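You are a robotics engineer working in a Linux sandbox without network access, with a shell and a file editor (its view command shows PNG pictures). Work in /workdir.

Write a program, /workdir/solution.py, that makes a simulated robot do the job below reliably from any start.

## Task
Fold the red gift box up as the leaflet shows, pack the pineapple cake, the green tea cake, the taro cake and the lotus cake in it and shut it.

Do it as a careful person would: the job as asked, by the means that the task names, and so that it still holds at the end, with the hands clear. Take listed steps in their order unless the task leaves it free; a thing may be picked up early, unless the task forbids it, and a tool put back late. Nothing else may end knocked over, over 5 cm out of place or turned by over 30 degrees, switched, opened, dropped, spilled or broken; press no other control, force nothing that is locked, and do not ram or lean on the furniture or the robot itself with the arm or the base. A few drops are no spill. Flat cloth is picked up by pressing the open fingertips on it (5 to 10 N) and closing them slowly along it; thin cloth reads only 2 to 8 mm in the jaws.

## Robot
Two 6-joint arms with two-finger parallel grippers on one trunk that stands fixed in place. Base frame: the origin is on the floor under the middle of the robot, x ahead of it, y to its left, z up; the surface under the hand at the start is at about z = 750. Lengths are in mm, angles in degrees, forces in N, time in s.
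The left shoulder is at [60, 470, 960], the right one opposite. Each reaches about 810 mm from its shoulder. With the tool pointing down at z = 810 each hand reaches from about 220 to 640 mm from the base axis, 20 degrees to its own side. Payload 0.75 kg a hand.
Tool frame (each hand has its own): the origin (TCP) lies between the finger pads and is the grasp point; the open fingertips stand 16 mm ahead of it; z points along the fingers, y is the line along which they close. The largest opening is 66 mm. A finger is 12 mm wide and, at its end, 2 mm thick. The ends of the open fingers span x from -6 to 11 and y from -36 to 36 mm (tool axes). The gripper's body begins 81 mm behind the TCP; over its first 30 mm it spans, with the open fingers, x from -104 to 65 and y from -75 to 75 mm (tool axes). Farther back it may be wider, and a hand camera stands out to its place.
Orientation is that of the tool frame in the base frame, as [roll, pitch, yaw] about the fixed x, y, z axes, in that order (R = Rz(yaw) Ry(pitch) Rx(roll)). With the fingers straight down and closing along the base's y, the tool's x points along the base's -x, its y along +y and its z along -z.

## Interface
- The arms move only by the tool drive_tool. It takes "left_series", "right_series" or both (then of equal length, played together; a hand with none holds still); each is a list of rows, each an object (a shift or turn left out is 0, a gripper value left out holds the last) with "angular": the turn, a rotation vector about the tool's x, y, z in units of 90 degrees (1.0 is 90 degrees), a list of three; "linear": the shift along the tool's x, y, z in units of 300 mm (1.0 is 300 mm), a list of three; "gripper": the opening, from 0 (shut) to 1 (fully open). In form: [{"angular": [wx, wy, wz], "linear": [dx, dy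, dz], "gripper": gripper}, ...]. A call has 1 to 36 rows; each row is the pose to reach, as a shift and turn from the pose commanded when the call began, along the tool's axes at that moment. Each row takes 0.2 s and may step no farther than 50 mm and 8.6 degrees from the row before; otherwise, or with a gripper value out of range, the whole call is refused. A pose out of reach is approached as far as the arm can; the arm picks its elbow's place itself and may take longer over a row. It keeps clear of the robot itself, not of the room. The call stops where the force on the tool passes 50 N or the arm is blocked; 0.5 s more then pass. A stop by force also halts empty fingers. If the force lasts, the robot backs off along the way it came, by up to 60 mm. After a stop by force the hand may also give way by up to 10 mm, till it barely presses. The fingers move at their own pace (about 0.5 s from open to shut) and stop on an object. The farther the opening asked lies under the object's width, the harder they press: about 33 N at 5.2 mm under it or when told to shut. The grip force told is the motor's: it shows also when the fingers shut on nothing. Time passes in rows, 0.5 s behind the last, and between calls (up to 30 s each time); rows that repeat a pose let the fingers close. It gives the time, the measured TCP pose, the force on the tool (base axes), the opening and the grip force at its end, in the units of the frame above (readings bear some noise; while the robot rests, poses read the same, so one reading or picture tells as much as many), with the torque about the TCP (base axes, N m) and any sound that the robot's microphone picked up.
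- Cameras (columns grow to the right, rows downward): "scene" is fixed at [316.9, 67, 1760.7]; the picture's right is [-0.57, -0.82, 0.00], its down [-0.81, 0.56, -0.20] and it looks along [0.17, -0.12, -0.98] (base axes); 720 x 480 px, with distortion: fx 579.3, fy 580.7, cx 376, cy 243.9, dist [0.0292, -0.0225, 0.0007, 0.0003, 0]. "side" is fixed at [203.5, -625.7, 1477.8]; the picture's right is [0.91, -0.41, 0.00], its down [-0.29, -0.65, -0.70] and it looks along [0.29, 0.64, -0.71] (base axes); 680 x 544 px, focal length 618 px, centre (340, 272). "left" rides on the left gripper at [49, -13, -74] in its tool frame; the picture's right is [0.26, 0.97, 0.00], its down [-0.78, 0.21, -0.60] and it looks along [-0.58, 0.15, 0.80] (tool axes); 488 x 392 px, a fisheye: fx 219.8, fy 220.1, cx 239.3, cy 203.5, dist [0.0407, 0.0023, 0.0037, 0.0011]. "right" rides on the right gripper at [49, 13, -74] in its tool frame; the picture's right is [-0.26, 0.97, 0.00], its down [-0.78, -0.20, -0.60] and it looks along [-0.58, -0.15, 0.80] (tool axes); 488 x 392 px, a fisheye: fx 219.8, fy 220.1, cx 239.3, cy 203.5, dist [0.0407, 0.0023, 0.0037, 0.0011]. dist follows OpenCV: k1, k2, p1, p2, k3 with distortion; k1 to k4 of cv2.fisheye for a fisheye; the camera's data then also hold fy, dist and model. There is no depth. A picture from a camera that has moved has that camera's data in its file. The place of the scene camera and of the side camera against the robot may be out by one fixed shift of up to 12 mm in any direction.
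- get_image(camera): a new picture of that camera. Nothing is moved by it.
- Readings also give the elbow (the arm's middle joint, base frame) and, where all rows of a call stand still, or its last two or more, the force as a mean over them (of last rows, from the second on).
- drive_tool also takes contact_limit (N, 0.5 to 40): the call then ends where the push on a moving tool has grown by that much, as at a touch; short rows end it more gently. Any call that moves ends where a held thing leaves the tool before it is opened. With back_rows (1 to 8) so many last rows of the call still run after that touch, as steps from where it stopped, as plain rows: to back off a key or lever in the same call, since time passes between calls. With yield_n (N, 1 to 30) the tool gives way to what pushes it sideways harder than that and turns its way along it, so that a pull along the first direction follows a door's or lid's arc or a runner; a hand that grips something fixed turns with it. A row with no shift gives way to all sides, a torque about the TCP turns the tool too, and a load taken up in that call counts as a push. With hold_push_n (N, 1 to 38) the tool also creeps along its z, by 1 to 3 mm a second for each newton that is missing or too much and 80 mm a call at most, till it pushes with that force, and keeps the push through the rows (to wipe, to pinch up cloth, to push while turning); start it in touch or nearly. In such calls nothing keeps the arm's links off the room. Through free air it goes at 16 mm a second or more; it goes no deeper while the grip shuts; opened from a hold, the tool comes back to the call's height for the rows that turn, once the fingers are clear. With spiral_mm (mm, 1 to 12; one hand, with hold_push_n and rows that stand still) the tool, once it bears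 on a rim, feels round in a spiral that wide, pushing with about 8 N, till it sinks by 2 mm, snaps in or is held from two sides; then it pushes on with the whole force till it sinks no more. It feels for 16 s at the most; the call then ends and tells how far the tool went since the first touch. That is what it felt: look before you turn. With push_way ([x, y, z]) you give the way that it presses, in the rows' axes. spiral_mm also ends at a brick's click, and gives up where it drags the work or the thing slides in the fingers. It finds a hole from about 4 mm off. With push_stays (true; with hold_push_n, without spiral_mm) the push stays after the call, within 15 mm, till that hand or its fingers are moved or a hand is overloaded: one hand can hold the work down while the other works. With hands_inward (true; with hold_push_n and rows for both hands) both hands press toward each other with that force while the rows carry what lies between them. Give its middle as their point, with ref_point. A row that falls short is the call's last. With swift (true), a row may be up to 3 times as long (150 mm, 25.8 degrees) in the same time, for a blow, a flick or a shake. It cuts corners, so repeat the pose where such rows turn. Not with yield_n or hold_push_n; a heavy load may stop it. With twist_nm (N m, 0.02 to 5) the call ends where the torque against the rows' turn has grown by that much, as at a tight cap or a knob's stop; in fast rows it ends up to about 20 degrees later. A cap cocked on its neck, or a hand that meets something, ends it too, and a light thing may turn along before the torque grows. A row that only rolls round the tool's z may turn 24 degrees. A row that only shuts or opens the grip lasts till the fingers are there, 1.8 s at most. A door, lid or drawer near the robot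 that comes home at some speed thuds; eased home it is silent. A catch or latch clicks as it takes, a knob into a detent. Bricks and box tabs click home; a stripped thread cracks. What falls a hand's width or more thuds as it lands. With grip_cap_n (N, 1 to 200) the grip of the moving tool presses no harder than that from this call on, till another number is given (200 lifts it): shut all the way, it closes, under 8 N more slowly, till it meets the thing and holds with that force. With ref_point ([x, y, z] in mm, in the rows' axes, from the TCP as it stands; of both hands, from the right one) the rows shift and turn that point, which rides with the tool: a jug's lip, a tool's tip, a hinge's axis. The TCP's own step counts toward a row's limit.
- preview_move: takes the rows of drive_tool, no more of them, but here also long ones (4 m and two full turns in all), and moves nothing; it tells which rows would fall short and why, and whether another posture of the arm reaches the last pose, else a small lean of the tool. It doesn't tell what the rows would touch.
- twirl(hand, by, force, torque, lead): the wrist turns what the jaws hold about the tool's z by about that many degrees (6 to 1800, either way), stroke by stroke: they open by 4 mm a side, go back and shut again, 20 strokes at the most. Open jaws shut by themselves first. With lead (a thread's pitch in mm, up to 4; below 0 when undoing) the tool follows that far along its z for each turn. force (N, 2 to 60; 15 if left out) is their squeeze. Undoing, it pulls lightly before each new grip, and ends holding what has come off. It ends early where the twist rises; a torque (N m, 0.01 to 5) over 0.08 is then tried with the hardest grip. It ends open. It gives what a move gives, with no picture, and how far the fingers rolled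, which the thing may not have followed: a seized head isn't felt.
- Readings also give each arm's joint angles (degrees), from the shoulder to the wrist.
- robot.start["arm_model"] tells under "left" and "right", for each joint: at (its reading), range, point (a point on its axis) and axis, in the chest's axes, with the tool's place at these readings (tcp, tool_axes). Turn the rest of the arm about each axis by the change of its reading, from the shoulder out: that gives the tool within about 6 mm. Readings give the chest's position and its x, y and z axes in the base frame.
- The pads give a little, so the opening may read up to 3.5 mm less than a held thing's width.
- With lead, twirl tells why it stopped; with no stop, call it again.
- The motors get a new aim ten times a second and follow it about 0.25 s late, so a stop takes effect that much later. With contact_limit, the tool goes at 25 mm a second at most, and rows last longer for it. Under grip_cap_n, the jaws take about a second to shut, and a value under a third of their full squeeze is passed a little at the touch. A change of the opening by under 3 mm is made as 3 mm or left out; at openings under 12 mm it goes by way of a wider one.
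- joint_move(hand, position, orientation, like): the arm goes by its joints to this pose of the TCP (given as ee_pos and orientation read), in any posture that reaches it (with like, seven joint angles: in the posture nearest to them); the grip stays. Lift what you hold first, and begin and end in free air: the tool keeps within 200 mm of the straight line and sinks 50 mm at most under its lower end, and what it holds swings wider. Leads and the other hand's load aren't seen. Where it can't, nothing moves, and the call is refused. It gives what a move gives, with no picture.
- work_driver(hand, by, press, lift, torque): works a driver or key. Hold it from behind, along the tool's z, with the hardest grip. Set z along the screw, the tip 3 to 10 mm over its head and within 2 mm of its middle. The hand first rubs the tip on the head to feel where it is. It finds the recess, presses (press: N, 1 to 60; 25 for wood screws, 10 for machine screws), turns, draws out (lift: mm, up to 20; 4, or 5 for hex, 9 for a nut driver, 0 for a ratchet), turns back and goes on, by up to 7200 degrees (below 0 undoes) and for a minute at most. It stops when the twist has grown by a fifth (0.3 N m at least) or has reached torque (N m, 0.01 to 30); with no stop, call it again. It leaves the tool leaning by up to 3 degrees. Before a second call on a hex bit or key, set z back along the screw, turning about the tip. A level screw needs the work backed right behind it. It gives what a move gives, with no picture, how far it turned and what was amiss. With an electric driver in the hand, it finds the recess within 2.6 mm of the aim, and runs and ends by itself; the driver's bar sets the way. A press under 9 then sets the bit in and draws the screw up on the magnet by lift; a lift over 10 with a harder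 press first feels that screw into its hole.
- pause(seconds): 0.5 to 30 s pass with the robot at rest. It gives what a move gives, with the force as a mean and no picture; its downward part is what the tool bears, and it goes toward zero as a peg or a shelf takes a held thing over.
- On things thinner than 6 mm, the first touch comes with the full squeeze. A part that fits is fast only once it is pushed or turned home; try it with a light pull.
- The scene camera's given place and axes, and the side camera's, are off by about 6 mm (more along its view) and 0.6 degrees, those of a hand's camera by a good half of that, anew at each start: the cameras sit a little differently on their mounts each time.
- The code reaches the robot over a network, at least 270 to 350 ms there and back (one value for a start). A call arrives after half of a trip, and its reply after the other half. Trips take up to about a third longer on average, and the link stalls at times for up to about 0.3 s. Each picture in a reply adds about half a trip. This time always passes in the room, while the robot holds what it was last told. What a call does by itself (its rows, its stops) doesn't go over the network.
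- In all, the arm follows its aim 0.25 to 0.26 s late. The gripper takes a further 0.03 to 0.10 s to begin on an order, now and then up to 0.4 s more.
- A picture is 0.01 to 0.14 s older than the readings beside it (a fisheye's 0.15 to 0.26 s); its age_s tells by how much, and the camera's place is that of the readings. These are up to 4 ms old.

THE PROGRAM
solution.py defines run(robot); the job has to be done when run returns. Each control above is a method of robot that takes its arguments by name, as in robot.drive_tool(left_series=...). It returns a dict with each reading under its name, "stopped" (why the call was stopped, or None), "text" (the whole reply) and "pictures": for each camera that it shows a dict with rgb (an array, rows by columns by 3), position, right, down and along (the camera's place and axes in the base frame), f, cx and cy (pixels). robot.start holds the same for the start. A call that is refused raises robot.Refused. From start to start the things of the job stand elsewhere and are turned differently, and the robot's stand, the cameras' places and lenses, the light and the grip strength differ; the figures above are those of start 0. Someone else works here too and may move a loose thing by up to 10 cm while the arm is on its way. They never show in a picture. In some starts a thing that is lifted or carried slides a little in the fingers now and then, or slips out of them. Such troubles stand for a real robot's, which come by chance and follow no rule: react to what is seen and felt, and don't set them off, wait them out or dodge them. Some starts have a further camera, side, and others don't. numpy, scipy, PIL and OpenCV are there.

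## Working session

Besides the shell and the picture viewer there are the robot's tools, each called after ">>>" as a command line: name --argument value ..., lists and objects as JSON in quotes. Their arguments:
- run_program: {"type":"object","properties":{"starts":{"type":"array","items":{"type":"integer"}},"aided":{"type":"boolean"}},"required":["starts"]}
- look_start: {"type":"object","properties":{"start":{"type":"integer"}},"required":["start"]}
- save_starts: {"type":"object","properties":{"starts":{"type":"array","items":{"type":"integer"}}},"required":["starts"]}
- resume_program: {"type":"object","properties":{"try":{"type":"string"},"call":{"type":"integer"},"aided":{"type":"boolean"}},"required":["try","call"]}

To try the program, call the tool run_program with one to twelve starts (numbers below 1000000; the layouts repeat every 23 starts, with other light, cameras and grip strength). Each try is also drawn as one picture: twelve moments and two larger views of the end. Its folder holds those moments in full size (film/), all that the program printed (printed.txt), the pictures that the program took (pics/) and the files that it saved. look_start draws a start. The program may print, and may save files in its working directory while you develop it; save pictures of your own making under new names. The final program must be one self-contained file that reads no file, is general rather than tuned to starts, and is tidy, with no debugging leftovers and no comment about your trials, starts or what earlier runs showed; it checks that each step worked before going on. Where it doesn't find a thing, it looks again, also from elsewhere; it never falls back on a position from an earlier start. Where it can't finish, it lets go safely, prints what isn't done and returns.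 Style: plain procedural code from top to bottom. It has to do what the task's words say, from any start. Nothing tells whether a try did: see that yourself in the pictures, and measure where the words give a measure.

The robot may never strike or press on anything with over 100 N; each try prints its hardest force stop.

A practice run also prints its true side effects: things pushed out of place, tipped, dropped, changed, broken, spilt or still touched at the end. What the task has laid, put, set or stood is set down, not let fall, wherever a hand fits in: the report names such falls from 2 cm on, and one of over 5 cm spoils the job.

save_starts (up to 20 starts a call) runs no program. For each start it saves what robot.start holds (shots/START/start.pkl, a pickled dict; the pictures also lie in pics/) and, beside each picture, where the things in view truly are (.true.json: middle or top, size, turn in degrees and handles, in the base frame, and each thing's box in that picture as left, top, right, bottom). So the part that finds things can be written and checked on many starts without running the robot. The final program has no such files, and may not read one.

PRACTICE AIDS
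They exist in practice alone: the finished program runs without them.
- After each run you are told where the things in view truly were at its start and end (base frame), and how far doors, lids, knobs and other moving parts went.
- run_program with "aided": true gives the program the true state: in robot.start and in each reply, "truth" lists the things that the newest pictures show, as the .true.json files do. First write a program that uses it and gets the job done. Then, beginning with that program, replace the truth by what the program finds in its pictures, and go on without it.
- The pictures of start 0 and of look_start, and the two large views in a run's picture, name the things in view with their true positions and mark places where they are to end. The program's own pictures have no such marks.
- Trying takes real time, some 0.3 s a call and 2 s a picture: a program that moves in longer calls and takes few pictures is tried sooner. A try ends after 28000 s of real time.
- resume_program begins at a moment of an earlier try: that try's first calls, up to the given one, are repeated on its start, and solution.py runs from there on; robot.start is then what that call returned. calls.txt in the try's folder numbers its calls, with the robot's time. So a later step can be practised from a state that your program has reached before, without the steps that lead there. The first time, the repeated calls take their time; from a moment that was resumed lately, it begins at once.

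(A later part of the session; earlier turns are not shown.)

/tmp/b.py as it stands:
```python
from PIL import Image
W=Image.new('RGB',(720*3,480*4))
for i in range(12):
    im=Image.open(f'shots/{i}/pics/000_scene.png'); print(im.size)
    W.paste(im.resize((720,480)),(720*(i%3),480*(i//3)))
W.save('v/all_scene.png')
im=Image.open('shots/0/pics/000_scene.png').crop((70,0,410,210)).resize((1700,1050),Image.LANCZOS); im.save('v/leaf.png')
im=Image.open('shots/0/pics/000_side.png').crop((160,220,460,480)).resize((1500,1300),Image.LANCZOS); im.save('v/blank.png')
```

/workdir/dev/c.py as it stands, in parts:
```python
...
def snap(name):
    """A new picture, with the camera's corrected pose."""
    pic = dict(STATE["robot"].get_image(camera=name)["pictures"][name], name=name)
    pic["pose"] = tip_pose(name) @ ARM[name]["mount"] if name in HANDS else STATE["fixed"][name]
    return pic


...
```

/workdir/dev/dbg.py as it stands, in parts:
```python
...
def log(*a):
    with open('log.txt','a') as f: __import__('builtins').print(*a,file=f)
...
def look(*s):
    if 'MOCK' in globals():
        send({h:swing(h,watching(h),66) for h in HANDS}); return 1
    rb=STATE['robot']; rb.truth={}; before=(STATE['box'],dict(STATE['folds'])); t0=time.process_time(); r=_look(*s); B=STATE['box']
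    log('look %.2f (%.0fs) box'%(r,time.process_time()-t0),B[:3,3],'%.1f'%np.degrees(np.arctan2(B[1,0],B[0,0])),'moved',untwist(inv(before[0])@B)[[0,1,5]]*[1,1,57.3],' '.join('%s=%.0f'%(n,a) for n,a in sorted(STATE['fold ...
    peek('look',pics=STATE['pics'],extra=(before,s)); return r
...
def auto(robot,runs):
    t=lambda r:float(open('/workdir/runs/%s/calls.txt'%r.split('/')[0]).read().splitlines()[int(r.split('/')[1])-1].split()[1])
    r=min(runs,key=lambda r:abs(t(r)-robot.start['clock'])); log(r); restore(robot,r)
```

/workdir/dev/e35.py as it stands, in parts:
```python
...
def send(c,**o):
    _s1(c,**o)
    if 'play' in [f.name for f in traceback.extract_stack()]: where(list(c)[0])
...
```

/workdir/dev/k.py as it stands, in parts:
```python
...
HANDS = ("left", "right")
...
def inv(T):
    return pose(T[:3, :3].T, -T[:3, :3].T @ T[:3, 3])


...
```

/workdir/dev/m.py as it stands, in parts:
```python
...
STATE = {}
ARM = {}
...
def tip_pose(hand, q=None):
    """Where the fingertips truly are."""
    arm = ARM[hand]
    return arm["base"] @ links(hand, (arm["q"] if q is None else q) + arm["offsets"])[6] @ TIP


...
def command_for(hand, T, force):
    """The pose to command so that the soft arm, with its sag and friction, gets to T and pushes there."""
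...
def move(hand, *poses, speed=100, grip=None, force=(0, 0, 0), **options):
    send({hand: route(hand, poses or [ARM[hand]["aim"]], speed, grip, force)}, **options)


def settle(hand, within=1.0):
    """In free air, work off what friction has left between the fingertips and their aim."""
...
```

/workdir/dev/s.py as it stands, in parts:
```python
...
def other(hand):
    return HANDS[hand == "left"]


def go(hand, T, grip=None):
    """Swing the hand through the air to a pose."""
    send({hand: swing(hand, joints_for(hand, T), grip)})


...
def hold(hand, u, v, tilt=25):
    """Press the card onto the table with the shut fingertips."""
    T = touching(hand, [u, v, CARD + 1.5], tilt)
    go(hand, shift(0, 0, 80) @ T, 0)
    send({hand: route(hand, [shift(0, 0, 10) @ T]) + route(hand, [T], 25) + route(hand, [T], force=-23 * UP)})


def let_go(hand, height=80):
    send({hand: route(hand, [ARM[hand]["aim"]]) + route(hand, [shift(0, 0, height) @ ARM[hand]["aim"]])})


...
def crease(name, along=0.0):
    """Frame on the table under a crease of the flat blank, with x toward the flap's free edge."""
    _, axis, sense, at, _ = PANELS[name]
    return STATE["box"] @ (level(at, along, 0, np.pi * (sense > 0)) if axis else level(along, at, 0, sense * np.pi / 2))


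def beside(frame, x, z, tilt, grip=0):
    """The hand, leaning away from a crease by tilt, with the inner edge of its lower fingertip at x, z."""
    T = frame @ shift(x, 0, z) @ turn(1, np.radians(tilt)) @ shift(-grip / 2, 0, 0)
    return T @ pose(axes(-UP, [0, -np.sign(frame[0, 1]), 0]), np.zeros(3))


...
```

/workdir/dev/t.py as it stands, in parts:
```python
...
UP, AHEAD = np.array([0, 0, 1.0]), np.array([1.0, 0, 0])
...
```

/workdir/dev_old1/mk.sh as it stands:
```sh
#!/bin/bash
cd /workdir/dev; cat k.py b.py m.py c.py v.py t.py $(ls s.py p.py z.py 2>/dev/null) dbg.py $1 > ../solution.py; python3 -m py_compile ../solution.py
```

```bash
cd /workdir/dev && cat z.py && cat m.py
```

```text
# ---------------------------------------------------------------- the job

def find_blank():
    for _ in range(3):
        STATE["box"] = max((search_blank(snap(name), 750) for name in STATE["fixed"]), key=FIRST)[1]
        STATE.update(views=[], places=[])
        good = survey()
        if min(good[hand] for hand in HANDS) >= 4:
            return
    raise Trouble("the flat box isn't found")


def clear_bench():
    """Choose the place to work at, and set the cakes that lie in the way aside."""
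    find_table(find_cakes(TINTS))
    x = next(x for x in range(int(np.clip((STATE["box"] @ MIDDLE)[0, 3] - 25, 362, 405)), 600, 5) if on_table((x, 0), 65))
    lid = np.sign(STATE["box"][1, 1])
    STATE["bench"] = level(x, -30 * lid, STATE["box"][2, 3], np.pi * (lid < 0))
    for _ in range(10):
        names = [name for name, (top, _) in STATE["cakes"].items() if in_the_way(top[:2, 3])]
        if not names:
            return
        name = min(names, key=lambda name: STATE["cakes"][name][0][0, 3])
        if not attempt(park, name):
            find_cakes([name])
    raise Trouble("the cakes can't be moved out of the way")


def away(goal):
    """How far the box is from a pose."""
    return np.linalg.norm(untwist(inv(goal) @ STATE["box"]) * [1, 1, 1, 200, 200, 200])


def place_blank():
    """Drag the blank to the bench; where the fingertips slip on it, push it by its edge."""
    step, fallback = drag_blank, push_blank
    look()
    for _ in range(16):
        before = STATE["box"]
        if away(STATE["bench"]) < 34:
            return
        done = attempt(step, STATE["bench"])
        expected = away(before)
        look()
        if not done or away(before) < 0.35 * expected:
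            step, fallback = fallback, step
    raise Trouble("the flat box doesn't slide into place")


def work_front(hand, s):
    hold(other(hand), 28 * s, 30, 40)
    if STATE["folds"]["front"] < 15:
        pry(hand, crease("front", 28 * s), 53, 65)
        let_go(hand, 40)
    else:
        press_front_wall(hand, 165)
    let_go(other(hand))


def work_back(hand, s):
    if STATE["folds"]["back"] + STATE["folds"]["lid"] < 17:
        hold(other(hand), 0, -12, 15)
        pry(hand, crease("lid"), 151, 70)
        let_go(hand, 40)
    else:
        hold(other(hand), 40 * s, -14, 15)
        press_back_wall(hand, 172)
    let_go(other(hand))


def raise_walls():
    s = np.sign(STATE["box"][1, 1])
    behind, before = HANDS[::int(s)]
    for _ in range(5):
        attempt(work_front, before, s)
        look("front", "fear+", "fear-")
        if STATE["folds"]["front"] > 65:
            break
    else:
        raise Trouble("the front wall doesn't stay up")
    for _ in range(5):
        attempt(work_back, behind, s)
        look("back lid", "tuck", "bear+", "bear-")
        if STATE["folds"]["back"] > 62:
            break
    else:
        raise Trouble("the back wall doesn't stay up")


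def face_box():
    """See that the box stands between the arms with its lid toward the robot."""
    goal = level(max(407, STATE["bench"][0, 3]), 0, STATE["box"][2, 3], np.pi / 2)
    for limit in (17, 22, 26, 30):
        if away(goal) < limit:
            return
        attempt(turn_box, goal)
        look()
    raise Trouble("the box doesn't turn")


def work_ears(hand, names):
    hold(other(hand), -32 * SIDE[hand], 0)
    for name in names:
        fold_ear(hand, name)
    let_go(other(hand))


def fold_ears(hand, n):
    for _ in range(4):
        names = [name for name in ("fear" + n, "bear" + n) if STATE["folds"][name] < 70]
        if not names:
            return
        face_box()
        attempt(work_ears, hand, names)
        look("front", "back", *names)
    raise Trouble("the ears don't stay in")


def work_side(hand, n):
    holder, far = other(hand), "+-"[n == "+"]
    angles = [STATE["folds"][name + n] for name in ("outer", "top", "inner")]
    if angles[0] < 25:
        hold(holder, -32 * SIDE[hand], 0)
        if sum(angles) < 12:
            pry(hand, crease("inner" + n) @ shift(-3, 0, 0), 54.2, 76)
            let_go(hand, 40)
        elif sum(angles) < 28:
            raise_side(hand, n)
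        else:
            lift_side(hand, n)
        let_go(holder)
    elif STATE["folds"]["outer" + far] > 80:
        hold(holder, -38 * SIDE[hand], -18, 20)
        roll_side(hand, n)
        step_back(holder)
        latch_side(hand, n)
    else:
        roll_side(hand, n, hold_ears(holder, far))
        latch_side(hand, n)


def fold_side(hand, n):
    names = [name + n for name in ("outer", "top", "inner", "fear", "bear")]
    for _ in range(9):
        face_box()
        STATE["heard"] = []
        attempt(work_side, hand, n)
        if not STATE["heard"]:
            STATE["folds"]["top" + n] = min(35, STATE["folds"]["top" + n])
        look("outer%s inner%s" % (n, n), "front", "back")
        if STATE["heard"] and STATE["folds"]["outer" + n] > 80:
            STATE["folds"].update(dict.fromkeys(names, 90))
            STATE["loose"] -= set(names)
            return
    raise Trouble("a side wall doesn't click in")


def pack_cakes():
    look()
    names = sorted(TINTS, key=lambda name: STATE["cakes"][name][0][1, 3])
    for name, (u, v) in zip(names, ((-30, -17), (-30, 25), (30, -17), (30, 25))):
        for _ in range(4):
            attempt(pack, name, u, v)
            if packed(u, v):
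                break
            find_cakes([name])
        else:
            raise Trouble("the %s cake isn't packed" % name)


def fold_flaps():
    goal = level(max(430, STATE["bench"][0, 3]), 25, STATE["box"][2, 3], np.pi / 2)
    for _ in range(10):
        folds = STATE["folds"]
        wings = [(hand, name) for hand, name in zip(HANDS, ("wing+", "wing-")) if folds[name] < 72]
        if away(goal) > 25:
            attempt(bring, goal)
            look()
        elif wings and folds["tuck"] < 25:
            attempt(work_wing, *wings[0])
            look("lid", wings[0][1])
        elif folds["tuck"] < 35:
            attempt(work_tuck)
            look("lid tuck")
        else:
            return
    raise Trouble("the lid's flaps don't stay folded")


def shut_lid():
    for _ in range(4):
        fold_flaps()
        pressed = attempt(work_lid)
        look("lid tuck")
        if pressed and STATE["folds"]["lid"] > 78:
            return
    raise Trouble("the lid doesn't stay shut")


def run(robot):
    job = [("find the flat box", find_blank), ("find the cakes and make room", clear_bench), ("bring the flat box to hand", place_blank),
           ("raise the front and back walls", raise_walls),
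           ("turn the left ears in", fold_ears, "left", "+"), ("turn the right ears in", fold_ears, "right", "-"),
           ("roll the left side wall in", fold_side, "left", "+"), ("roll the right side wall in", fold_side, "right", "-"),
           ("press the side walls home", press_tops), ("pack the cakes", pack_cakes), ("shut the lid", shut_lid)]
    begin(robot)
    while job and attempt(*job[0][1:]):
        job.pop(0)
    if job:
        print("Not done: %s." % "; ".join(map(FIRST, job)))
    else:
        print("The box is folded, packed and shut.")


# ---------------------------------------------------------------- moving the arms

TIP = shift(2.5, 0, 16)
MASSES = [(1, 0.79, [20, 0, 226]), (2, 0.32, [0, 0, 106]), (3, 0.41, [0, 0, 251]), (4, 0.12, [0, 0, 47]),
          (5, 0.85, [-17, 0, 109])]
STIFFNESS = np.array([75.0, 340.0, 270.0, 70.0, 90.0, 15.0])
SAG = np.radians([0, 0.145, 0.09, 0.4, 0.3, 0])
DRAG = np.radians([0.16, 0.33, 0.42, 0.2, 0.2, 0.25])
DRAG_BY_LOAD = np.radians([0, 0.058, 0, 0, 0, 0])
HOME = np.radians([10, -5, 95, 0, 80, 0])
LOWEST = np.radians([-100, -95, 16, -160, 7, -165])
HIGHEST = np.radians([120, 67, 170, 160, 120, 165])

STATE = {}
ARM = {}


class Trouble(Exception):
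    """A step could not be done."""


def jacobian(hand, q, point=None, frames=None):
    """Shift (mm) and turn of a point on the arm for each radian of each joint."""
    frames = frames or links(hand, q)
    point = (frames[6] @ TIP)[:3, 3] if point is None else point
    lines = np.array([frames[i][:3, 1] if i in (1, 2, 4) else -SIDE[hand] * frames[i][:3, 2] for i in range(6)])
    return np.c_[np.cross(lines, point - np.array([F[:3, 3] for F in frames[:6]])), lines].T


def weight_torque(hand, q):
    frames = links(hand, q)
    return sum(-9.81e-3 * mass * jacobian(hand, q, apply(frames[k], at), frames)[2] * (np.arange(6) <= k)
               for k, mass, at in MASSES)


def tip_pose(hand, q=None):
    """Where the fingertips truly are."""
    arm = ARM[hand]
    return arm["base"] @ links(hand, (arm["q"] if q is None else q) + arm["offsets"])[6] @ TIP


def joints_for(hand, T):
    q = solve_joints(hand, inv(ARM[hand]["base"]) @ T @ inv(TIP))
    if q is None or np.any(q < LOWEST) or np.any(q > HIGHEST):
        raise Trouble("a place is out of the %s hand's reach %s" % (hand, q is not None and np.degrees(q)))
    return q - ARM[hand]["offsets"]


def note(reply):
    STATE["reply"] = reply
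    for hand in HANDS:
        q = read_joints(reply, hand)
        miss = read_pose(reply, hand)[:3, 3] - links(hand, q)[6][:3, 3]
        J = jacobian(hand, q)[:3]
        ARM[hand]["q"] = q + J.T @ np.linalg.solve(J @ J.T + 1e4 * np.eye(3), miss)
    return reply


def jump(hand, q):
    """Go to a posture by the joints. This also makes the commanded pose known again."""
    T = links(hand, q)[6]
    note(STATE["robot"].joint_move(hand=hand, position=T[:3, 3].tolist(),
                                   orientation=Rot.from_matrix(T[:3, :3]).as_euler("xyz", degrees=True).tolist()))
    ARM[hand].update(command=T, wanted=q, aim=tip_pose(hand, q), lean=np.zeros(6), trim=np.zeros(6), force=np.zeros(3),
                     guessed=False)


def command_for(hand, T, force):
    """The pose to command so that the soft arm, with its sag and friction, gets to T and pushes there."""
    arm = ARM[hand]
    q = joints_for(hand, T)
    load = weight_torque(hand, q)
    arm["lean"] = np.clip(arm["lean"] + (q - arm["wanted"]) / np.radians(0.1), -1, 1)
    arm.update(wanted=q, aim=T, force=force)
    push = jacobian(hand, q)[:3].T @ force / 1000 / STIFFNESS
    return links(hand, q - SAG * load + arm["lean"] * (DRAG + DRAG_BY_LOAD * np.abs(load)) + push + arm["trim"])[6]


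def blend(A, B, t):
    step = untwist(inv(A) @ B)
    return A @ twist(step * t)


def send(commands, **options):
    """Play lists of (commanded pose, opening), one list a hand. Card that gives way in the jaws doesn't end them."""
    count = max(len(rows) for rows in commands.values())
    queue = [{hand: rows[min(i, len(rows) - 1)] for hand, rows in commands.items()} for i in range(count)]
    while queue:
        part, series = [], {hand + "_series": [] for hand in queue[0]}
        last = {hand: ARM[hand]["command"] for hand in queue[0]}
        while queue and len(part) < 36:
            steps = [untwist(inv(last[hand]) @ queue[0][hand][0]) for hand in last]
            n = 1 + int(max(max(np.linalg.norm(v[:3]) / 45, np.linalg.norm(v[3:]) / np.radians(8)) for v in steps))
            row = {hand: (blend(last[hand], T, 1 / n), grip) for hand, (T, grip) in queue[0].items()}
            ways = {hand: untwist(inv(ARM[hand]["command"]) @ row[hand][0]) / np.repeat([300, np.pi / 2], 3) for hand in last}
            if max(np.linalg.norm(v.reshape(2, 3), axis=1).max() for v in ways.values()) > 0.97:
                break
            for hand, v in ways.items():
                series[hand + "_series"].append({"linear": v[:3].tolist(), "angular": v[3:].tolist(), "gripper": float(row[hand][1] / 66)})
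                last[hand] = row[hand][0]
            part.append(row)
            queue = queue[n == 1:]
        reply = note(STATE["robot"].drive_tool(**series, **options))
        STATE["heard"] += [line for line in reply["text"].splitlines() if "click" in line]
        for hand in last:
            ARM[hand]["command"], ARM[hand]["grip"] = part[-1][hand]
        if reply["stopped"]:
            held = {hand: (arm["command"], arm["grip"]) for hand, arm in ARM.items()}
            for hand, arm in ARM.items():
                arm.update(command=links(hand, arm["q"] - SAG * weight_torque(hand, arm["q"]))[6], guessed=True)
            slip = re.search(r"row (\d+).*held thing left", reply["stopped"])
            if STATE["carrying"] or not slip:
                raise Trouble(reply["stopped"])
            queue = [{**held, **row} for row in part[int(slip[1]) - 1:] + queue]


def route(hand, poses, speed=100, grip=None, force=(0, 0, 0)):
    """Commands along straight lines through the given fingertip poses, at a speed in mm/s."""
    arm = ARM[hand]
    poses = [arm["aim"]] + list(poses)
    steps = [untwist(inv(A) @ B) for A, B in zip(poses, poses[1:])]
    ends = np.cumsum([max(np.linalg.norm(v[:3]), 120 * np.linalg.norm(v[3:]), 1e-6) for v in steps])
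    n = max(2, int(np.ceil(ends[-1] / (0.2 * speed))))
    marks = np.linspace(0, ends[-1], n + 1)[1:]
    if ends[-1] / n > 5:
        marks = np.r_[marks[:-1], ends[-1] - np.array([0.35, 0.08, 0]) * ends[-1] / n]
    before, rows = arm["force"], []
    for k, t in enumerate(np.interp(marks, np.r_[0, ends], np.arange(len(poses)))):
        i = min(int(t), len(steps) - 1)
        push = before + (np.asarray(force) - before) * min(1, (k + 1) / 2)
        rows.append((command_for(hand, blend(poses[i], poses[i + 1], t - i), push), arm["grip"] if grip is None else grip))
    return rows


def move(hand, *poses, speed=100, grip=None, force=(0, 0, 0), **options):
    send({hand: route(hand, poses or [ARM[hand]["aim"]], speed, grip, force)}, **options)


def settle(hand, within=1.0):
    """In free air, work off what friction has left between the fingertips and their aim."""
    arm = ARM[hand]
    for _ in range(3):
        if np.linalg.norm(tip_pose(hand)[:3, 3] - arm["aim"][:3, 3]) < within:
            break
        miss = arm["wanted"] - arm["q"]
        off = np.abs(miss) * np.linalg.norm(jacobian(hand, arm["q"])[:3], axis=0) > 0.4 * within
        behind = off & (miss * arm["lean"] > 0) & (np.abs(arm["lean"]) > 0.9)
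        arm["trim"] = np.clip(arm["trim"] + np.where(behind, miss, 0), -0.01, 0.01)
        arm["lean"] = np.where(off, np.sign(miss), arm["lean"])
        move(hand)


def swing(hand, q, grip=None):
    """Commands that take the arm to a posture by its joints, without letting the fingertips dip on the way."""
    start = ARM[hand]["wanted"]
    poses = [tip_pose(hand, between) for between in np.linspace(start, q, 2 + int(np.max(np.abs(q - start)) / np.radians(5)))]
    lowest = min(poses[0][2, 3], poses[-1][2, 3], 900)
    ARM[hand]["trim"] = np.zeros(6)
    return route(hand, [shift(0, 0, max(0, lowest - T[2, 3])) @ T for T in poses[1:]], 170, grip)


def straight(hand, T):
    """Poses on the straight line to T, turned the way round that the wrist can go."""
    ends = ARM[hand]["aim"][:3, 3], T[:3, 3]
    postures = np.linspace(ARM[hand]["wanted"], joints_for(hand, T), 9)
    return [pose(tip_pose(hand, q)[:3, :3], p) for q, p in zip(postures, np.linspace(*ends, 9))]


def recover():
    """Let go, draw both hands back from whatever they touch, and take up the home posture."""
    for hand in HANDS:
        ARM[hand].update(wanted=ARM[hand]["q"], aim=tip_pose(hand), force=np.zeros(3))
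    if STATE["carrying"]:
        (hand, T), STATE["carrying"] = STATE["carrying"], None
        with contextlib.suppress(Trouble, STATE["robot"].Refused):
            if note(STATE["robot"].pause(seconds=2.5))[hand + "_grip_width"] > 15:
                move(hand, shift(0, 0, 75 + (T - tip_pose(hand))[2, 3]) @ tip_pose(hand))
                move(hand, *straight(hand, shift(0, 0, 75) @ T), T)
    widths = {hand: STATE["reply"][hand + "_grip_width"] for hand in HANDS}
    for back in (0, 70):
        for hand in HANDS:
            with contextlib.suppress(Trouble, STATE["robot"].Refused):
                T = ARM[hand]["aim"]
                if T[2, 3] < 960:
                    move(hand, shift(0, 0, 2 + back / 3) @ T @ shift(0, 0, -back), grip=min(66, widths[hand] + 22) * (widths[hand] > 0.7))
    for hand in HANDS:
        jump(hand, HOME)
    send({hand: swing(hand, HOME, 66) for hand in HANDS}, grip_cap_n=200)


def attempt(step, *args):
    """Do a step; where it goes wrong, let go and say so."""
    try:
        step(*args)
        return True
    except (Trouble, STATE["robot"].Refused) as why:
        print("%s: %s" % (step.__name__, why))
        recover()
        return False


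def begin(robot):
    STATE.update(robot=robot, heard=[], fixed={}, views=[], folds=dict(FLAT), loose=set(), cakes={}, carrying=None)
    for hand in HANDS:
        mount = inv(read_pose(robot.start, hand) @ TIP) @ camera_pose(robot.start["pictures"][hand])
        ARM[hand] = dict(base=np.eye(4), offsets=np.zeros(6), given_mount=mount, mount=mount, grip=66.0)
    for name in ("scene", "side"):
        if name in robot.start["pictures"]:
            STATE["fixed"][name] = camera_pose(robot.start["pictures"][name])
    for hand in HANDS:
        jump(hand, HOME)
```

```bash
cd /workdir/dev && cat dbg.py && cat e35.py e36.py && cat mk.sh chk.sh t.sh r.sh && cat t.py
```

```text
# ---- debug helpers
import pickle, time, traceback
def log(*a):
    with open('log.txt','a') as f: __import__('builtins').print(*a,file=f)
np.set_printoptions(suppress=True,linewidth=200,precision=1)
SHORT={'front wall':'front','back wall':'back','lid':'lid','tuck flap':'tuck'}
for _s,_n in (('right','+'),('left','-')):
    for _a,_b in (('outer wall','outer'),('wall top','top'),('inner wall','inner'),('front ear','fear'),('back ear','bear'),('lid wing','wing')): SHORT[_s+' '+_a]=_b+_n
class Counted:
    def __init__(s,r,n=0): s.r=r; s.n=n; s.start=r.start; s.truth={}; s.Refused=getattr(r,"Refused",KeyError)
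    def __getattr__(s,k):
        def f(**kw):
            s.n+=1; r=getattr(s.r,k)(**kw)
            if k in('drive_tool','joint_move','pause'):
                for l in r['text'].splitlines():
                    if not l.startswith(('clock','left_','right_','chest','left joints allow','right joints allow','stops so far')): log('   !',s.n,l)
            if k=='get_image':
                for t in r.get('truth',[]): s.truth[t['name']]=t
            return r
        return f
def checkpoint(name):
    st={k:v for k,v in STATE.items() if k not in('robot','views','pics')}
    pickle.dump((st,ARM,STATE['robot'].n),open(name+'.ck','wb')); name.isdigit() or log("CHECKPOINT",name,"call",STATE["robot"].n)
def restore(robot,path):
    st,arm,n=pickle.load(open('/workdir/runs/'+path+'.ck','rb')); STATE.update(st); ARM.update(arm); STATE['robot']=Counted(robot,n); STATE['views']=[]; STATE.setdefault('loose',{n for n in STATE['folds'] if n not in STATE.get('latched',[]) and n[:3]!='top'}); STATE['folds']={**FLAT,**STATE['folds']}; STATE['carrying']=False; STATE['talk']=0; [a.setdefault('guessed',False) for a in ARM.values()]
_k=[0]; _last={}
def peek(label,cams=('left','right','scene','side'),pics=None,extra=None):
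    rb=STATE['robot']; ims=[]
    if not pics: rb.truth={}; pics=[snap(c) for c in cams if c in HANDS or c in STATE['fixed']]
    pics=[{k:v for k,v in p.items() if k not in('red','even','votes')} for p in pics]
    for p in pics:
        im=p['rgb']; c=p['name']
        if c not in HANDS:
            m=apply(inv(p['pose'])@STATE['box'],[0,30,50]); u=project(p,m); s=400/(p['f']*400/m[2])
            im=cv2.warpAffine(im,np.array([[s,0,240-s*u[0]],[0,s,196-s*u[1]]]),(480,392),flags=cv2.INTER_CUBIC)
        ims.append((255*(im/255.)**0.7).astype(np.uint8))
    im=np.ascontiguousarray(np.hstack(ims)); cv2.putText(im,'%d %s'%(_k[0],label),(5,20),0,0.7,(0,0,255),2)
    cv2.imwrite('pk%02d.png'%_k[0],im[...,::-1])
    T=rb.truth; b=T.get('red gift box')
    pickle.dump((pics,T,{k:v for k,v in STATE.items() if k in('box','folds')},{h:(tip_pose(h),ARM[h]['q'],ARM[h]['grip']) for h in HANDS},extra),open('pk%02d.pkl'%_k[0],'wb'))
    log('#%d %s:'%(_k[0],label),' '.join('%s=%.0f'%x for x in sorted((SHORT[n[13:]],t['now']) for n,t in T.items() if 'now' in t and abs(t['now']-_last.get(n,0))>1.5)), '| box',b and '%d %d %d %d t%d'%(*b['centre'],b['yaw'],b['tilt'])); _k[0]+=1
    _last.update({n:t['now'] for n,t in T.items() if 'now' in t and abs(t['now']-_last.get(n,0))>1.5})
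def where(h,label=''):
    with open('wh.pkl','ab') as f: pickle.dump((h,label,solve_joints(h,ARM[h]['command']),ARM[h]['q'],STATE['reply'][h+'_contact_force'],STATE['reply'][h+'_torque']),f)
    B=STATE['box']; r=STATE['reply']
    log('  ',label,h[0],'at',(inv(B)@tip_pose(h))[:3,3],'aim',(inv(B)@ARM[h]['aim'])[:3,3],'F',np.array(r[h+'_contact_force'])@B[:3,:3],'w',r[h+'_grip_width'])
def print(*a,**k):
    if str(a[:1])[2:].startswith(('Not done','The box is')): log(a[0][:60])
    if k or str(a[:1])=="('EXC',)" or "MOCK" in globals() or "TR" in globals() or "bad" in globals(): __import__("builtins").print(*a,**k)
real_run=run
def run(robot):
    try: main(robot)
    except Exception: log(traceback.format_exc()[-700:]); print('EXC')
    checkpoint('end')
_look=look
def look(*s):
    if 'MOCK' in globals():
        send({h:swing(h,watching(h),66) for h in HANDS}); return 1
    rb=STATE['robot']; rb.truth={}; before=(STATE['box'],dict(STATE['folds'])); t0=time.process_time(); r=_look(*s); B=STATE['box']
    log('look %.2f (%.0fs) box'%(r,time.process_time()-t0),B[:3,3],'%.1f'%np.degrees(np.arctan2(B[1,0],B[0,0])),'moved',untwist(inv(before[0])@B)[[0,1,5]]*[1,1,57.3],' '.join('%s=%.0f'%(n,a) for n,a in sorted(STATE['folds'].items()) if abs(a)>2))
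    peek('look',pics=STATE['pics'],extra=(before,s)); return r
_send0=send
def send(commands,**o):
    k=STATE.get('talk')
    if not k: return _send0(commands,**o)
    n=max(map(len,commands.values()))
    for i in range(0,n,k):
        _send0({h:r[min(i,len(r)-1):i+k] for h,r in commands.items()},**o)
        for h in commands: where(h)
        if STATE.get('cams'): peek('t',STATE['cams'])
def traced(f,show=lambda r:''):
    def g(*a,**k):
        r=f(*a,**k); log('>',f.__name__,*[x for x in a if isinstance(x,str)],show(r),'call',STATE['robot'].n); return r
    g.__name__=f.__name__; return g
_attempt=attempt
def attempt(step,*a):
    def f(*a):
        try: step(*a)
        except Exception as e: log('TROUBLE',re.sub('the force on the tool passed its|\\(the readings.*','',str(e)),[x.name+':%d'%x.lineno for x in traceback.extract_tb(e.__traceback__)[1:]]); peek('trouble'); raise
    f.__name__=step.__name__
    if step is not stand_aside: checkpoint('%d'%STATE['robot'].n); log(">>",STATE["robot"].n,step.__name__,*[x for x in a if isinstance(x,str)])
    return _attempt(f,*a)
survey=traced(survey,str)
def cake_err(name,fit):
    t=STATE['robot'].truth.get(name+' cake')
    if not fit: return 'None'
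    if not t: return str(fit[0][:2,3])
    return '%s err %s %.0f %s'%(fit[0][:2,3].round(),fit[0][:2,3]-t['centre'][:2],(np.degrees(np.arctan2(fit[0][1,0],fit[0][0,0]))-t['yaw']+90)%180-90,'' if fit[1]==FACES[0] else fit[1])
def lean(p): return {k:v for k,v in p.items() if k not in('red','even','votes')}
_find_cakes=find_cakes
def find_cakes(names):
    t=time.process_time(); pics=_find_cakes(names)
    log('found (%.0fs, %d pics)'%(time.process_time()-t,len(pics)),*[n[0]+cake_err(n,STATE['cakes'][n]) for n in names])
    pickle.dump(([lean(p) for p in pics],STATE['box'],STATE['robot'].truth),open('over%d.pkl'%STATE['robot'].n,'wb')); return pics
_check_cake=check_cake
def check_cake(pic,name,xy,reach=22):
    r=_check_cake(pic,name,xy,reach)
    if reach==22:
        log('  near',name,cake_err(name,r and r[1:])); pickle.dump((lean(pic),name,xy,STATE['box'],STATE['robot'].truth),open('near%d.pkl'%STATE['robot'].n,'wb'))
    return r
_latch=latch_side
def latch_side(hand,n):
    log('>> w',STATE['reply'][hand+'_grip_width']); _latch(hand,n)
def auto(robot,runs):
    t=lambda r:float(open('/workdir/runs/%s/calls.txt'%r.split('/')[0]).read().splitlines()[int(r.split('/')[1])-1].split()[1])
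    r=min(runs,key=lambda r:abs(t(r)-robot.start['clock'])); log(r); restore(robot,r)
_s1=send
def send(c,**o):
    _s1(c,**o)
    if 'play' in [f.name for f in traceback.extract_stack()]: where(list(c)[0])
def main(robot):
    auto(robot,RUNS)
    s = np.sign(STATE["box"][1, 1]); behind, before = HANDS[::int(s)]
    attempt(work_front, before, s)
    look("front", "fear+", "fear-")
# 116_start1004 97 188.7 s get_image
# 116_start1003 93 175.9 s get_image
# 116_start1002 100 190.9 s get_image
# 109_start17 157 275.4 s get_image
RUNS= ['116_start1004/97', '116_start1003/93', '116_start1002/100', '109_start17/157']
_s1=send
def main(robot):
    global send
    restore(robot,'116_start1004/97')
    hold('right',-28,30,40)
    def send(c,**o):
        if len(c)==2:
            where('left'); peek('s',('left',))
            for i in range(0,12,2):
                _s1({h:r[i:i+2] for h,r in c.items()}); where('left'); peek('s',('left',))
        else: _s1(c,**o)
    pry('left', crease("front", -28), 53, 65)
#!/bin/bash
cd /workdir/dev; cat k.py b.py m.py c.py v.py t.py $(ls -U s.py p.py l.py z.py 2>/dev/null) dbg.py $1 > ../solution.py; python3 -m py_compile ../solution.py
#!/bin/bash
cd /workdir/dev; ./mk.sh e24.py; python3 lint.py; python3 mock.py | grep -i "trouble\|error\|EXC\|line " | head; ./mk.sh ${1:-e12.py}
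#!/bin/bash
# troubles and outcome of every start of a run: t.sh 109
for d in /workdir/runs/$1_*; do echo "== ${d##*/} sides $(grep -c '^>> [0-9]* work_side' $d/log.txt) lids $(grep -c '^>> [0-9]* work_lid' $d/log.txt) steps $(grep -c '^>> [0-9]' $d/log.txt) $(grep '^>> w' $d/log.txt | tr -d '>\n')"; grep "TROUBLE\|^The box\|^Not\|Error\|crack\|thud" $d/log.txt | sed "s/; the commanded pose[^[]*/ /; s/, 'send:[0-9]*'//g; s/, 'move:[0-9]*'//g" | cut -c1-170; done
#!/bin/bash
# short log of one run dir: r.sh 081_start2 [width]
cat /workdir/runs/$1/log.txt | grep -v "^look\|near\|CHECKP\|   ! .*stopped\|^> survey" | sed 's/^#\([0-9]*\) look:/#\1/' | awk '/^>>/{printf "%s ",$0;next}{print}' | sed 's/>> //g; s/  */ /g' | cut -c1-${2:-190} | head -90


# ---------------------------------------------------------------- placing the hands

UP, AHEAD = np.array([0, 0, 1.0]), np.array([1.0, 0, 0])


def axes(z, x):
    z = unit(z)
    y = unit(np.cross(z, x))
    return np.c_[np.cross(y, z), y, z]


def tool(p, z, x):
    return STATE["box"] @ pose(axes(z, x), p)


HAND_CORNERS = np.array([(x, s * y, z) for s in (1, -1) for x, y, z in
                         ((-30, 75, -97), (22, 75, -97), (-107, 22, -108), (-107, 22, -152), (63, 26, -85), (0, 36, 0))])


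def reachable(hand, T):
    """Whether the arm gets there, with the hand clear of the robot's own platform."""
    corners = apply(T, HAND_CORNERS)
    if np.any((corners[:, 0] < 224) & (corners[:, 2] < 860)):
        return False
    try:
        return joints_for(hand, T)[4] > np.radians(15)
    except Trouble:
        return False


def leaning(hand, p, least=20):
    """A fingertip pose at p with the hand leaning to its own side, as upright as the reach allows."""
    for tilt in range(least, 46, 5):
        for ahead in (0, 0.2, 0.4):
            T = pose(axes([ahead, -SIDE[hand] * np.tan(np.radians(tilt)), -1], -AHEAD), p)
            if reachable(hand, shift(8, -8 * SIDE[hand], -5) @ T) and reachable(hand, shift(0, 0, 40) @ T):
                return T
    return None


def watching(hand):
    """A posture beside the box from which the hand's camera sees all of it."""
    middle = STATE["box"][:3, 3]
    eye = np.array([middle[0] - 30, middle[1] + 230 * SIDE[hand], middle[2] + 270])
    view = axes(middle + [0, 0, 30] - eye, -SIDE[hand] * AHEAD)
    return joints_for(hand, pose(view, eye) @ turn(0, np.radians(-12)) @ inv(ARM[hand]["mount"]))


def stand_aside():
    rows = {hand: swing(hand, watching(hand), 66) for hand in HANDS}
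    send({hand: rows[hand] + rows[hand][-1:] for hand in HANDS})
    for hand in HANDS:
        if ARM[hand]["guessed"]:
            jump(hand, watching(hand))


def look(*groups):
    """Stand aside, take a picture with every camera, and bring the model of the box up to date."""
    if not attempt(stand_aside):
        stand_aside()
    STATE["pics"] = [snap(name) for name in HANDS + tuple(STATE["fixed"])]
    return update_box(STATE["pics"], groups)


def find_table(pics):
    """Map how far each place lies inside the table's edge."""
    z = STATE["box"][2, 3]
    pale = sum(from_above(pic, np.float32(redness(pic)[1].min(2) > 0.6), z, 5.0) for pic in pics)
    plan = cv2.morphologyEx(np.uint8(pale > 1.5), cv2.MORPH_OPEN, np.ones((7, 7)))
    hull = cv2.fillConvexPoly(np.zeros_like(plan), cv2.convexHull(cv2.findNonZero(plan)), 1)
    STATE["table"] = 5.0 * cv2.distanceTransform(hull, cv2.DIST_L2, 5)


def on_table(p, margin):
    return STATE["table"][np.clip(p[0] / 5, 0, 179).astype(int), np.clip(p[1] / 5 + 150, 0, 299).astype(int)] >= margin


MIDDLE = shift(0, 42, 0)


def drag_blank(goal):
    """Drag the flat blank toward a pose, with the fingertips of both hands pressed on it."""
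    spots = [(u, v) for v, wide in ((-80, 110), (-30, 180), (30, 180), (80, 110), (130, 70), (175, 100), (235, 50))
             for u in np.linspace(-wide, wide, 1 + wide // 20)]
    start = STATE["box"] @ MIDDLE
    way = untwist(inv(start) @ goal @ MIDDLE)
    for share in (1, 0.7, 0.5, 0.35, 0.2):
        path = [start @ twist(way * share * t) @ inv(MIDDLE) for t in np.linspace(0, 1, 7)]
        tracks = [np.array([apply(T, [u, v, CARD + 1]) for T in path]) for u, v in spots]
        tracks = [P for P in tracks if all(295 < p[0] < max(goal[0, 3] + 160, start[0, 3] + 60) and on_table(p, 20) for p in P)]
        usable = [[P for P in tracks if all(leaning(hand, p) is not None for p in P)] for hand in HANDS]
        pairs = [(np.min(P[:, 1] - Q[:, 1]), P, Q) for P in usable[0] for Q in usable[1]]
        apart, *pair = max(pairs, key=lambda pair: pair[0], default=[0])
        if apart > 170:
            break
    else:
        raise Trouble("the flat box can't be reached with both hands")
    poses = {hand: [leaning(hand, p) for p in P] for hand, P in zip(HANDS, pair)}
    send({hand: swing(hand, joints_for(hand, shift(0, 0, 40) @ poses[hand][0]), 0) for hand in HANDS})
    send({hand: route(hand, poses[hand][:1], 50) + route(hand, poses[hand][:1], force=-8 * UP) for hand in HANDS})
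    send({hand: [(command_for(hand, blend(A, B, t), 2 * unit(B[:3, 3] - A[:3, 3]) - 8 * UP), 0)
                 for A, B in zip(poses[hand], poses[hand][1:]) for t in (0.33, 0.67, 1)] for hand in HANDS}, contact_limit=30)
    send({hand: route(hand, [poses[hand][-1]]) + route(hand, [shift(0, 0, 40) @ poses[hand][-1]]) for hand in HANDS})
    STATE["box"] = path[-1]


def make_pushes():
    """Strokes of a fingertip against the blank's edge: its track, and the shift and turn of the blank's middle.

    Places are complex numbers in the blank's own axes; each stroke has nine steps."""
    half = [(0 - 96j, 1j), (45 - 107j, 1j), (95 - 104j, 1j), (152 - 51j, 1j), (183 - 49j, 1j), (152 + 51j, -1j), (183 + 49j, -1j),
            (0 + 258j, -1j), (38 + 258j, -1j), (135 - 72j, -1), (135 + 72j, -1), (200 - 33j, -1), (200, -1), (200 + 33j, -1),
            (120 + 171j, -1), (72 + 223j, -1)]
    pushes = []
    for point, inward in half + [(-np.conj(point), -np.conj(inward)) for point, inward in half]:
        for slant, length in itertools.product((-0.3, 0.01, 0.3), (20, 35, 55, 80, 110, 150)):
            lever, way = point - 42j - 4 * inward, inward * np.exp(1j * slant)
            spin = (np.conj(lever) * way).imag / 115 ** 2
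            turns = np.exp(1j * spin * np.linspace(0, length, 9) / abs(way + 1j * spin * lever))
            shifts = way * (turns - 1) / (1j * spin)
            pushes.append([shifts + turns * lever - 9 * inward * (np.arange(9) == 0), shifts, turns])
    return np.transpose(pushes, (1, 0, 2))


PUSHES = make_pushes()
CORNERS = np.array([complex(u, v - 42) for outline in OUTLINES.values() for u, v in outline if np.hypot(u, v - 42) > 165])


def rate_pushes(place, facing, goal, farthest):
    """For each stroke from a pose of the blank: how far from the goal it ends, its hand, its track and its end."""
    track, middle, turns = place + facing * PUSHES[0], place + facing * PUSHES[1], facing * PUSHES[2]
    miss = np.hypot(np.abs(middle[:, -1] - complex(*goal[:2, 3])), 200 * np.angle(turns[:, -1] / complex(*goal[:2, 0])))
    free = on_table((track.real, track.imag), 15) & (track.real > 292) & (track.real < farthest + 150)
    free &= on_table((middle.real, middle.imag), 45) & (middle.real < farthest + 20)
    for top, _ in STATE["cakes"].values():
        cake = (complex(*top[:2, 3]) - middle[:, 2::2]) / turns[:, 2::2]
        free[:, 2::2] &= np.abs(cake[..., None] - CORNERS).min(2) > 45
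        free &= np.abs(track - complex(*top[:2, 3])) > 60
    ease = []
    for hand in HANDS:
        ray = track - complex(60, 470 * SIDE[hand])
        outward = np.diff(np.abs(ray)) / np.abs(np.diff(ray))
        ease.append(np.minimum(0.6 - outward.max(1), (680 - np.abs(ray).max(1)) / 200))
    miss[~free.all(1) | (np.max(ease, 0) < 0)] = np.inf
    return miss, np.argmax(ease, 0), track, middle[:, -1], turns[:, -1]


def push_blank(goal):
    """Push the flat blank by its edge toward a pose, with the first of the few strokes that lead nearest."""
    start, goal = STATE["box"] @ MIDDLE, goal @ MIDDLE
    farthest = max(start[0, 3], goal[0, 3] + 25)
    miss, hands, tracks, places, facings = rate_pushes(complex(*start[:2, 3]), complex(*start[:2, 0]), goal, farthest)
    plans = beam = [(miss[i], i, places[i], facings[i]) for i in np.argsort(miss)[:max(1, np.isfinite(miss).sum())]]
    for toll in (14, 24, 32):
        longer = []
        for _, first, *end in beam:
            further, _, _, *ends = rate_pushes(*end, goal, farthest)
            longer += [(further[i] + toll, first, ends[0][i], ends[1][i]) for i in np.argsort(further)[:6]]
        beam = sorted(longer, key=FIRST)[:100]
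        plans = plans + beam
    best = min(plans, key=lambda plan: plan[0] + 0.1 * miss[plan[1]])[1]
    hand = HANDS[hands[best]]
    poses = [leaning(hand, [p.real, p.imag, start[2, 3] - 1]) for p in tracks[best]]
    if np.isinf(miss[best]) or any(T is None for T in poses):
        raise Trouble("the flat box is out of reach")
    send({hand: swing(hand, joints_for(hand, shift(0, 0, 40) @ poses[0]), 0), other(hand): swing(other(hand), HOME)})
    move(hand, poses[0], speed=40, force=-1.5 * UP)
    move(hand, *poses, speed=25, force=-1.5 * UP, contact_limit=20)
    move(hand, shift(0, 0, 40) @ poses[-1])
    STATE["box"] = level(places[best].real, places[best].imag, start[2, 3], np.angle(facings[best])) @ inv(MIDDLE)
```

```bash
cd /workdir/dev && cat > e37.py <<'EOF'
def trial(hand, frame, length, angle, tilt, push, n1, n2, down=2):
    def play(stops):
        send({hand: [(command_for(hand, beside(frame, x, z, tilt, 66), force), 66) for x, z, force in stops],
              holder: [(command_for(holder, ARM[holder]["aim"], -0.75 * (force @ out) * out - 24 * UP), 0) for _, _, force in stops]})
    def at():
        p = (inv(frame) @ tip_pose(hand) @ inv(beside(frame, 0, 0, tilt, 66)) @ frame)[:3, 3]
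        return '%.1f %.1f %.1f'%tuple(p)+' F%.0f %.0f %.0f'%tuple(np.array(STATE['reply'][hand+'_contact_force'])@frame[:3,:3])
    out, holder = frame[:3, 0], other(hand)
    go(hand, beside(frame, length + 3, 40, tilt, 66), 66)
    move(hand, beside(frame, length + 3, 8, tilt, 66))
    settle(hand)
    move(hand, beside(frame, length + 3, -1.5, tilt, 66), speed=20, force=-3 * UP)
    s=[at()]
    for depth in (0, 0.7, 1.4, 2):
        play(3 * [(length - depth, depth - 1.5, -push * out - down * UP)])
        if (tip_pose(hand) - beside(frame, length, 0, tilt, 66))[:3, 3] @ out < 1:
            break
    s.append(at())
    stops = [(length - x, z, -push * out - press * UP) for x, z, press in np.linspace((depth, depth - 1.5, down), (2, 3, 0), n1)]
    for a in np.radians(np.linspace(4.5,angle,n2)):
        c, sn, radius = np.cos(a), np.sin(a), length - np.interp(a, [0, 0.2, 0.5, 1.1], [2, 3.5, 3.5, 1])
        stops.append((radius * c, radius * sn, -(push - 1) * (c * out + sn * UP) + min(200, 1000 * a) / length * (c * UP - sn * out)))
    play(stops)
    s.append(at())
    STATE['robot'].truth={}; snap(hand)
    f=[t['now'] for n,t in STATE['robot'].truth.items() if 'front wall' in n]
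    play(stops[::-3]+[(length+3,0,0*UP),(length+10,3,0*UP)])
    log(tilt,push,n1,n2,'|',' | '.join(s),'front',f)
def main(robot):
    auto(robot,RUNS)
    s = np.sign(STATE["box"][1, 1]); behind, before = HANDS[::int(s)]
    for n1,n2 in ((8,4),(20,14)):
        hold(behind, 28 * s, 30, 40)
        for tilt,push in ((14,13),(6,13),(25,13),(14,9),(14,18)):
            try: trial(before,crease("front", 28 * s), 53, 20,tilt,push,n1,n2)
            except Trouble as e: log(str(e)[:80])
        let_go(before);let_go(behind)
        look("front")
RUNS= ['116_start1004/97', '116_start1003/93', '116_start1002/100', '109_start17/157']
EOF
./mk.sh e37.py && echo built
```

```text
built
```

>>> resume_program --try "116_start1004" --call 97 --aided true

```text
start 1004: the program ran to its end; ended at 402 s after 109 calls; force stops 0; side effects: none; picture: runs/123_start1004/film.png
truly, at the start (base frame, mm): red gift box middle [284.0, -51.0, 746.0], turned -125.0 degrees; pineapple cake middle [546.0, 19.0, 755.0], turned 162.0 degrees; red gift box inside top [287.0, -54.0, 747.0], turned -125.0 degrees; green tea cake middle [319.0, 355.0, 755.0], turned -17.0 degrees; taro cake middle [531.0, -360.0, 755.0], turned 35.0 degrees; lotus cake middle [359.0, -400.0, 755.0], turned 155.0 degrees; red gift box left outer wall middle [351.0, 42.0, 746.0], turned to -0.0 degrees (shut 90.0, open 0.0); red gift box left wall top middle [368.0, 67.0, 746.0], turned to 0.0 degrees (shut 90.0, open 0.0); red gift box left inner wall middle [385.0, 91.0, 746.0], turned to 0.0 degrees (shut 90.0, open 0.0); red gift box left back ear middle [411.0, -9.0, 746.0], turned to 0.0 degrees (shut 90.0, open 0.0); red gift box left front ear middle [282.0, 83.0, 746.0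], turned to -0.0 degrees (shut 90.0, open 0.0); red gift box back wall middle [350.0, -98.0, 746.0], turned to -0.0 degrees (shut 90.0, open 0.0); red gift box front wall middle [219.0, -5.0, 746.0], turned to 0.0 degrees (shut 90.0, open 0.0); red gift box right lid wing middle [359.0, -223.0, 746.0], turned to 0.0 degrees (shut 90.0, open 0.0); red gift box left lid wing middle [471.0, -66.0, 746.0], turned to 0.0 degrees (shut 90.0, open 0.0); red gift box tuck flap middle [475.0, -187.0, 746.0], turned to -0.0 degrees (shut 90.0, open 0.0)
truly, at the end (base frame, mm): red gift box middle [357.0, -1.0, 746.0], turned -179.0 degrees; pineapple cake middle [461.0, 297.0, 755.0], turned -169.0 degrees; red gift box inside top [357.0, -5.0, 747.0], turned -179.0 degrees; green tea cake middle [319.0, 355.0, 755.0], turned -17.0 degrees; taro cake middle [531.0, -360.0, 755.0], turned 35.0 degrees; lotus cake middle [359.0, -400.0, 755.0], turned 155.0 degrees; red gift box lid middle [361.0, -160.0, 746.0], turned to -0.0 degrees (shut 90.0, open 0.0); red gift box right lid wing middle [264.0, -163.0, 746.0], turned to 0.0 degrees (shut 90.0, open 0.0); red gift box tuck flap middle [362.0, -235.0, 746.0], turned to 0.0 degrees (shut 90.0, open 0.0); red gift box front wall middle [356.0, 80.0, 746.0], turned to 0.0 degrees (shut 90.0, open 0.0); red gift box back wall middle [359.0, -81.0, 746.0], turned to 0.0 degrees (shut 90.0, open 0.0); red gift box right back ear middle [251.0, -82.0, 746.0], turned to 0.1 degrees (shut 90.0, open 0.0); red gift box left lid wing middle [457.0, -159.0, 746.0], turned to 0.0 degrees (shut 90.0, open 0.0); red gift box right front ear middle [247.0, 76.0, 746.0], turned to 0.1 degrees (shut 90.0, open 0.0); red gift box left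 front ear middle [464.0, 81.0, 746.0], turned to 0.1 degrees (shut 90.0, open 0.0); red gift box left back ear middle [467.0, -78.0, 746.0], turned to 0.1 degrees (shut 90.0, open 0.0)
truly, parts that move: red gift box left outer wall turns from 90 (shut) to 0 (open) degrees: -0 at the start, -0 to 0.1 on the way, 0 at the end; red gift box left wall top turns from 90 (shut) to 0 (open) degrees: 0 at the start, -0.1 to 0 on the way, -0.1 at the end; red gift box left inner wall turns from 90 (shut) to 0 (open) degrees: 0 at the start, 0 to 0.1 on the way, 0.1 at the end; red gift box left back ear turns from 90 (shut) to 0 (open) degrees: 0 at the start, 0 to 0.1 on the way, 0.1 at the end; red gift box left front ear turns from 90 (shut) to 0 (open) degrees: -0 at the start, -0 to 0.1 on the way, 0.1 at the end; red gift box back wall turns from 90 (shut) to 0 (open) degrees: -0 at the start, -0 to -0 on the way, 0 at the end; red gift box front wall turns from 90 (shut) to 0 (open) degrees: 0 at the start, 0 to 13.3 on the way, 0 at the end; red gift box right lid wing turns from 90 (shut) to 0 (open) degrees: 0 at the start, 0 to 0 on the way, 0 at the end
```

```bash
cd /workdir && cat runs/123_start1004/log.txt
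```

```text
116_start1004/97
14 13 8 4 | 56.2 -0.2 0.5 F6 3 10 | 52.8 0.1 0.8 F19 7 10 | 52.0 0.1 11.1 F13 -0 -7 front [11.0]
6 13 8 4 | 55.5 -0.6 0.2 F5 5 9 | 51.9 0.3 0.5 F20 7 8 | 51.4 0.1 9.7 F14 1 -6 front [10.1]
25 13 8 4 | 55.8 0.5 1.2 F6 5 12 | 50.4 2.2 1.2 F16 4 8 | 23.9 18.9 21.6 F0 0 -3 front [0.3]
14 9 8 4 | 57.5 2.1 0.6 F3 1 13 | 50.1 3.3 0.9 F13 5 7 | 34.5 8.3 20.6 F-2 -0 -2 front [0.0]
14 18 8 4 | 57.8 2.4 0.7 F4 2 12 | 43.0 6.2 1.0 F14 2 3 | 40.2 7.3 13.0 F12 -1 -6 front [13.3]
look 0.86 (0s) box [359.4  12.8 744.1] -176.7 moved [ 2.4 12.6 -0.8] 
#0 look:  | box 358 8 746 -177 t0
14 13 20 14 | 56.2 1.1 0.8 F4 1 12 | 52.4 1.6 1.0 F16 5 8 | 21.4 15.3 24.2 F0 1 -3 front [0.8]
6 13 20 14 | 57.1 1.1 0.3 F2 0 11 | 49.6 3.0 0.6 F19 6 7 | 47.6 1.8 11.5 F11 -1 -6 front [11.3]
25 13 20 14 | 56.3 -0.2 1.2 F5 3 10 | 46.7 3.8 1.2 F18 6 8 | 24.1 14.9 23.4 F0 -0 -4 front [0.8]
14 9 20 14 | 57.5 1.8 0.3 F3 3 13 | 47.3 4.2 0.7 F11 3 6 | 29.0 11.7 21.9 F0 -0 -5 front [0.3]
14 18 20 14 | 56.4 1.5 0.7 F3 2 11 | 43.1 4.9 1.0 F17 4 5 | 25.9 13.8 20.4 F0 -1 -3 front [0.0]
look 0.85 (0s) box [358.5   4.1 744.1] -178.5 moved [ 1.4  8.6 -1.8] 
#1 look:  | box 357 -1 746 -179 t0
CHECKPOINT end call 206
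```

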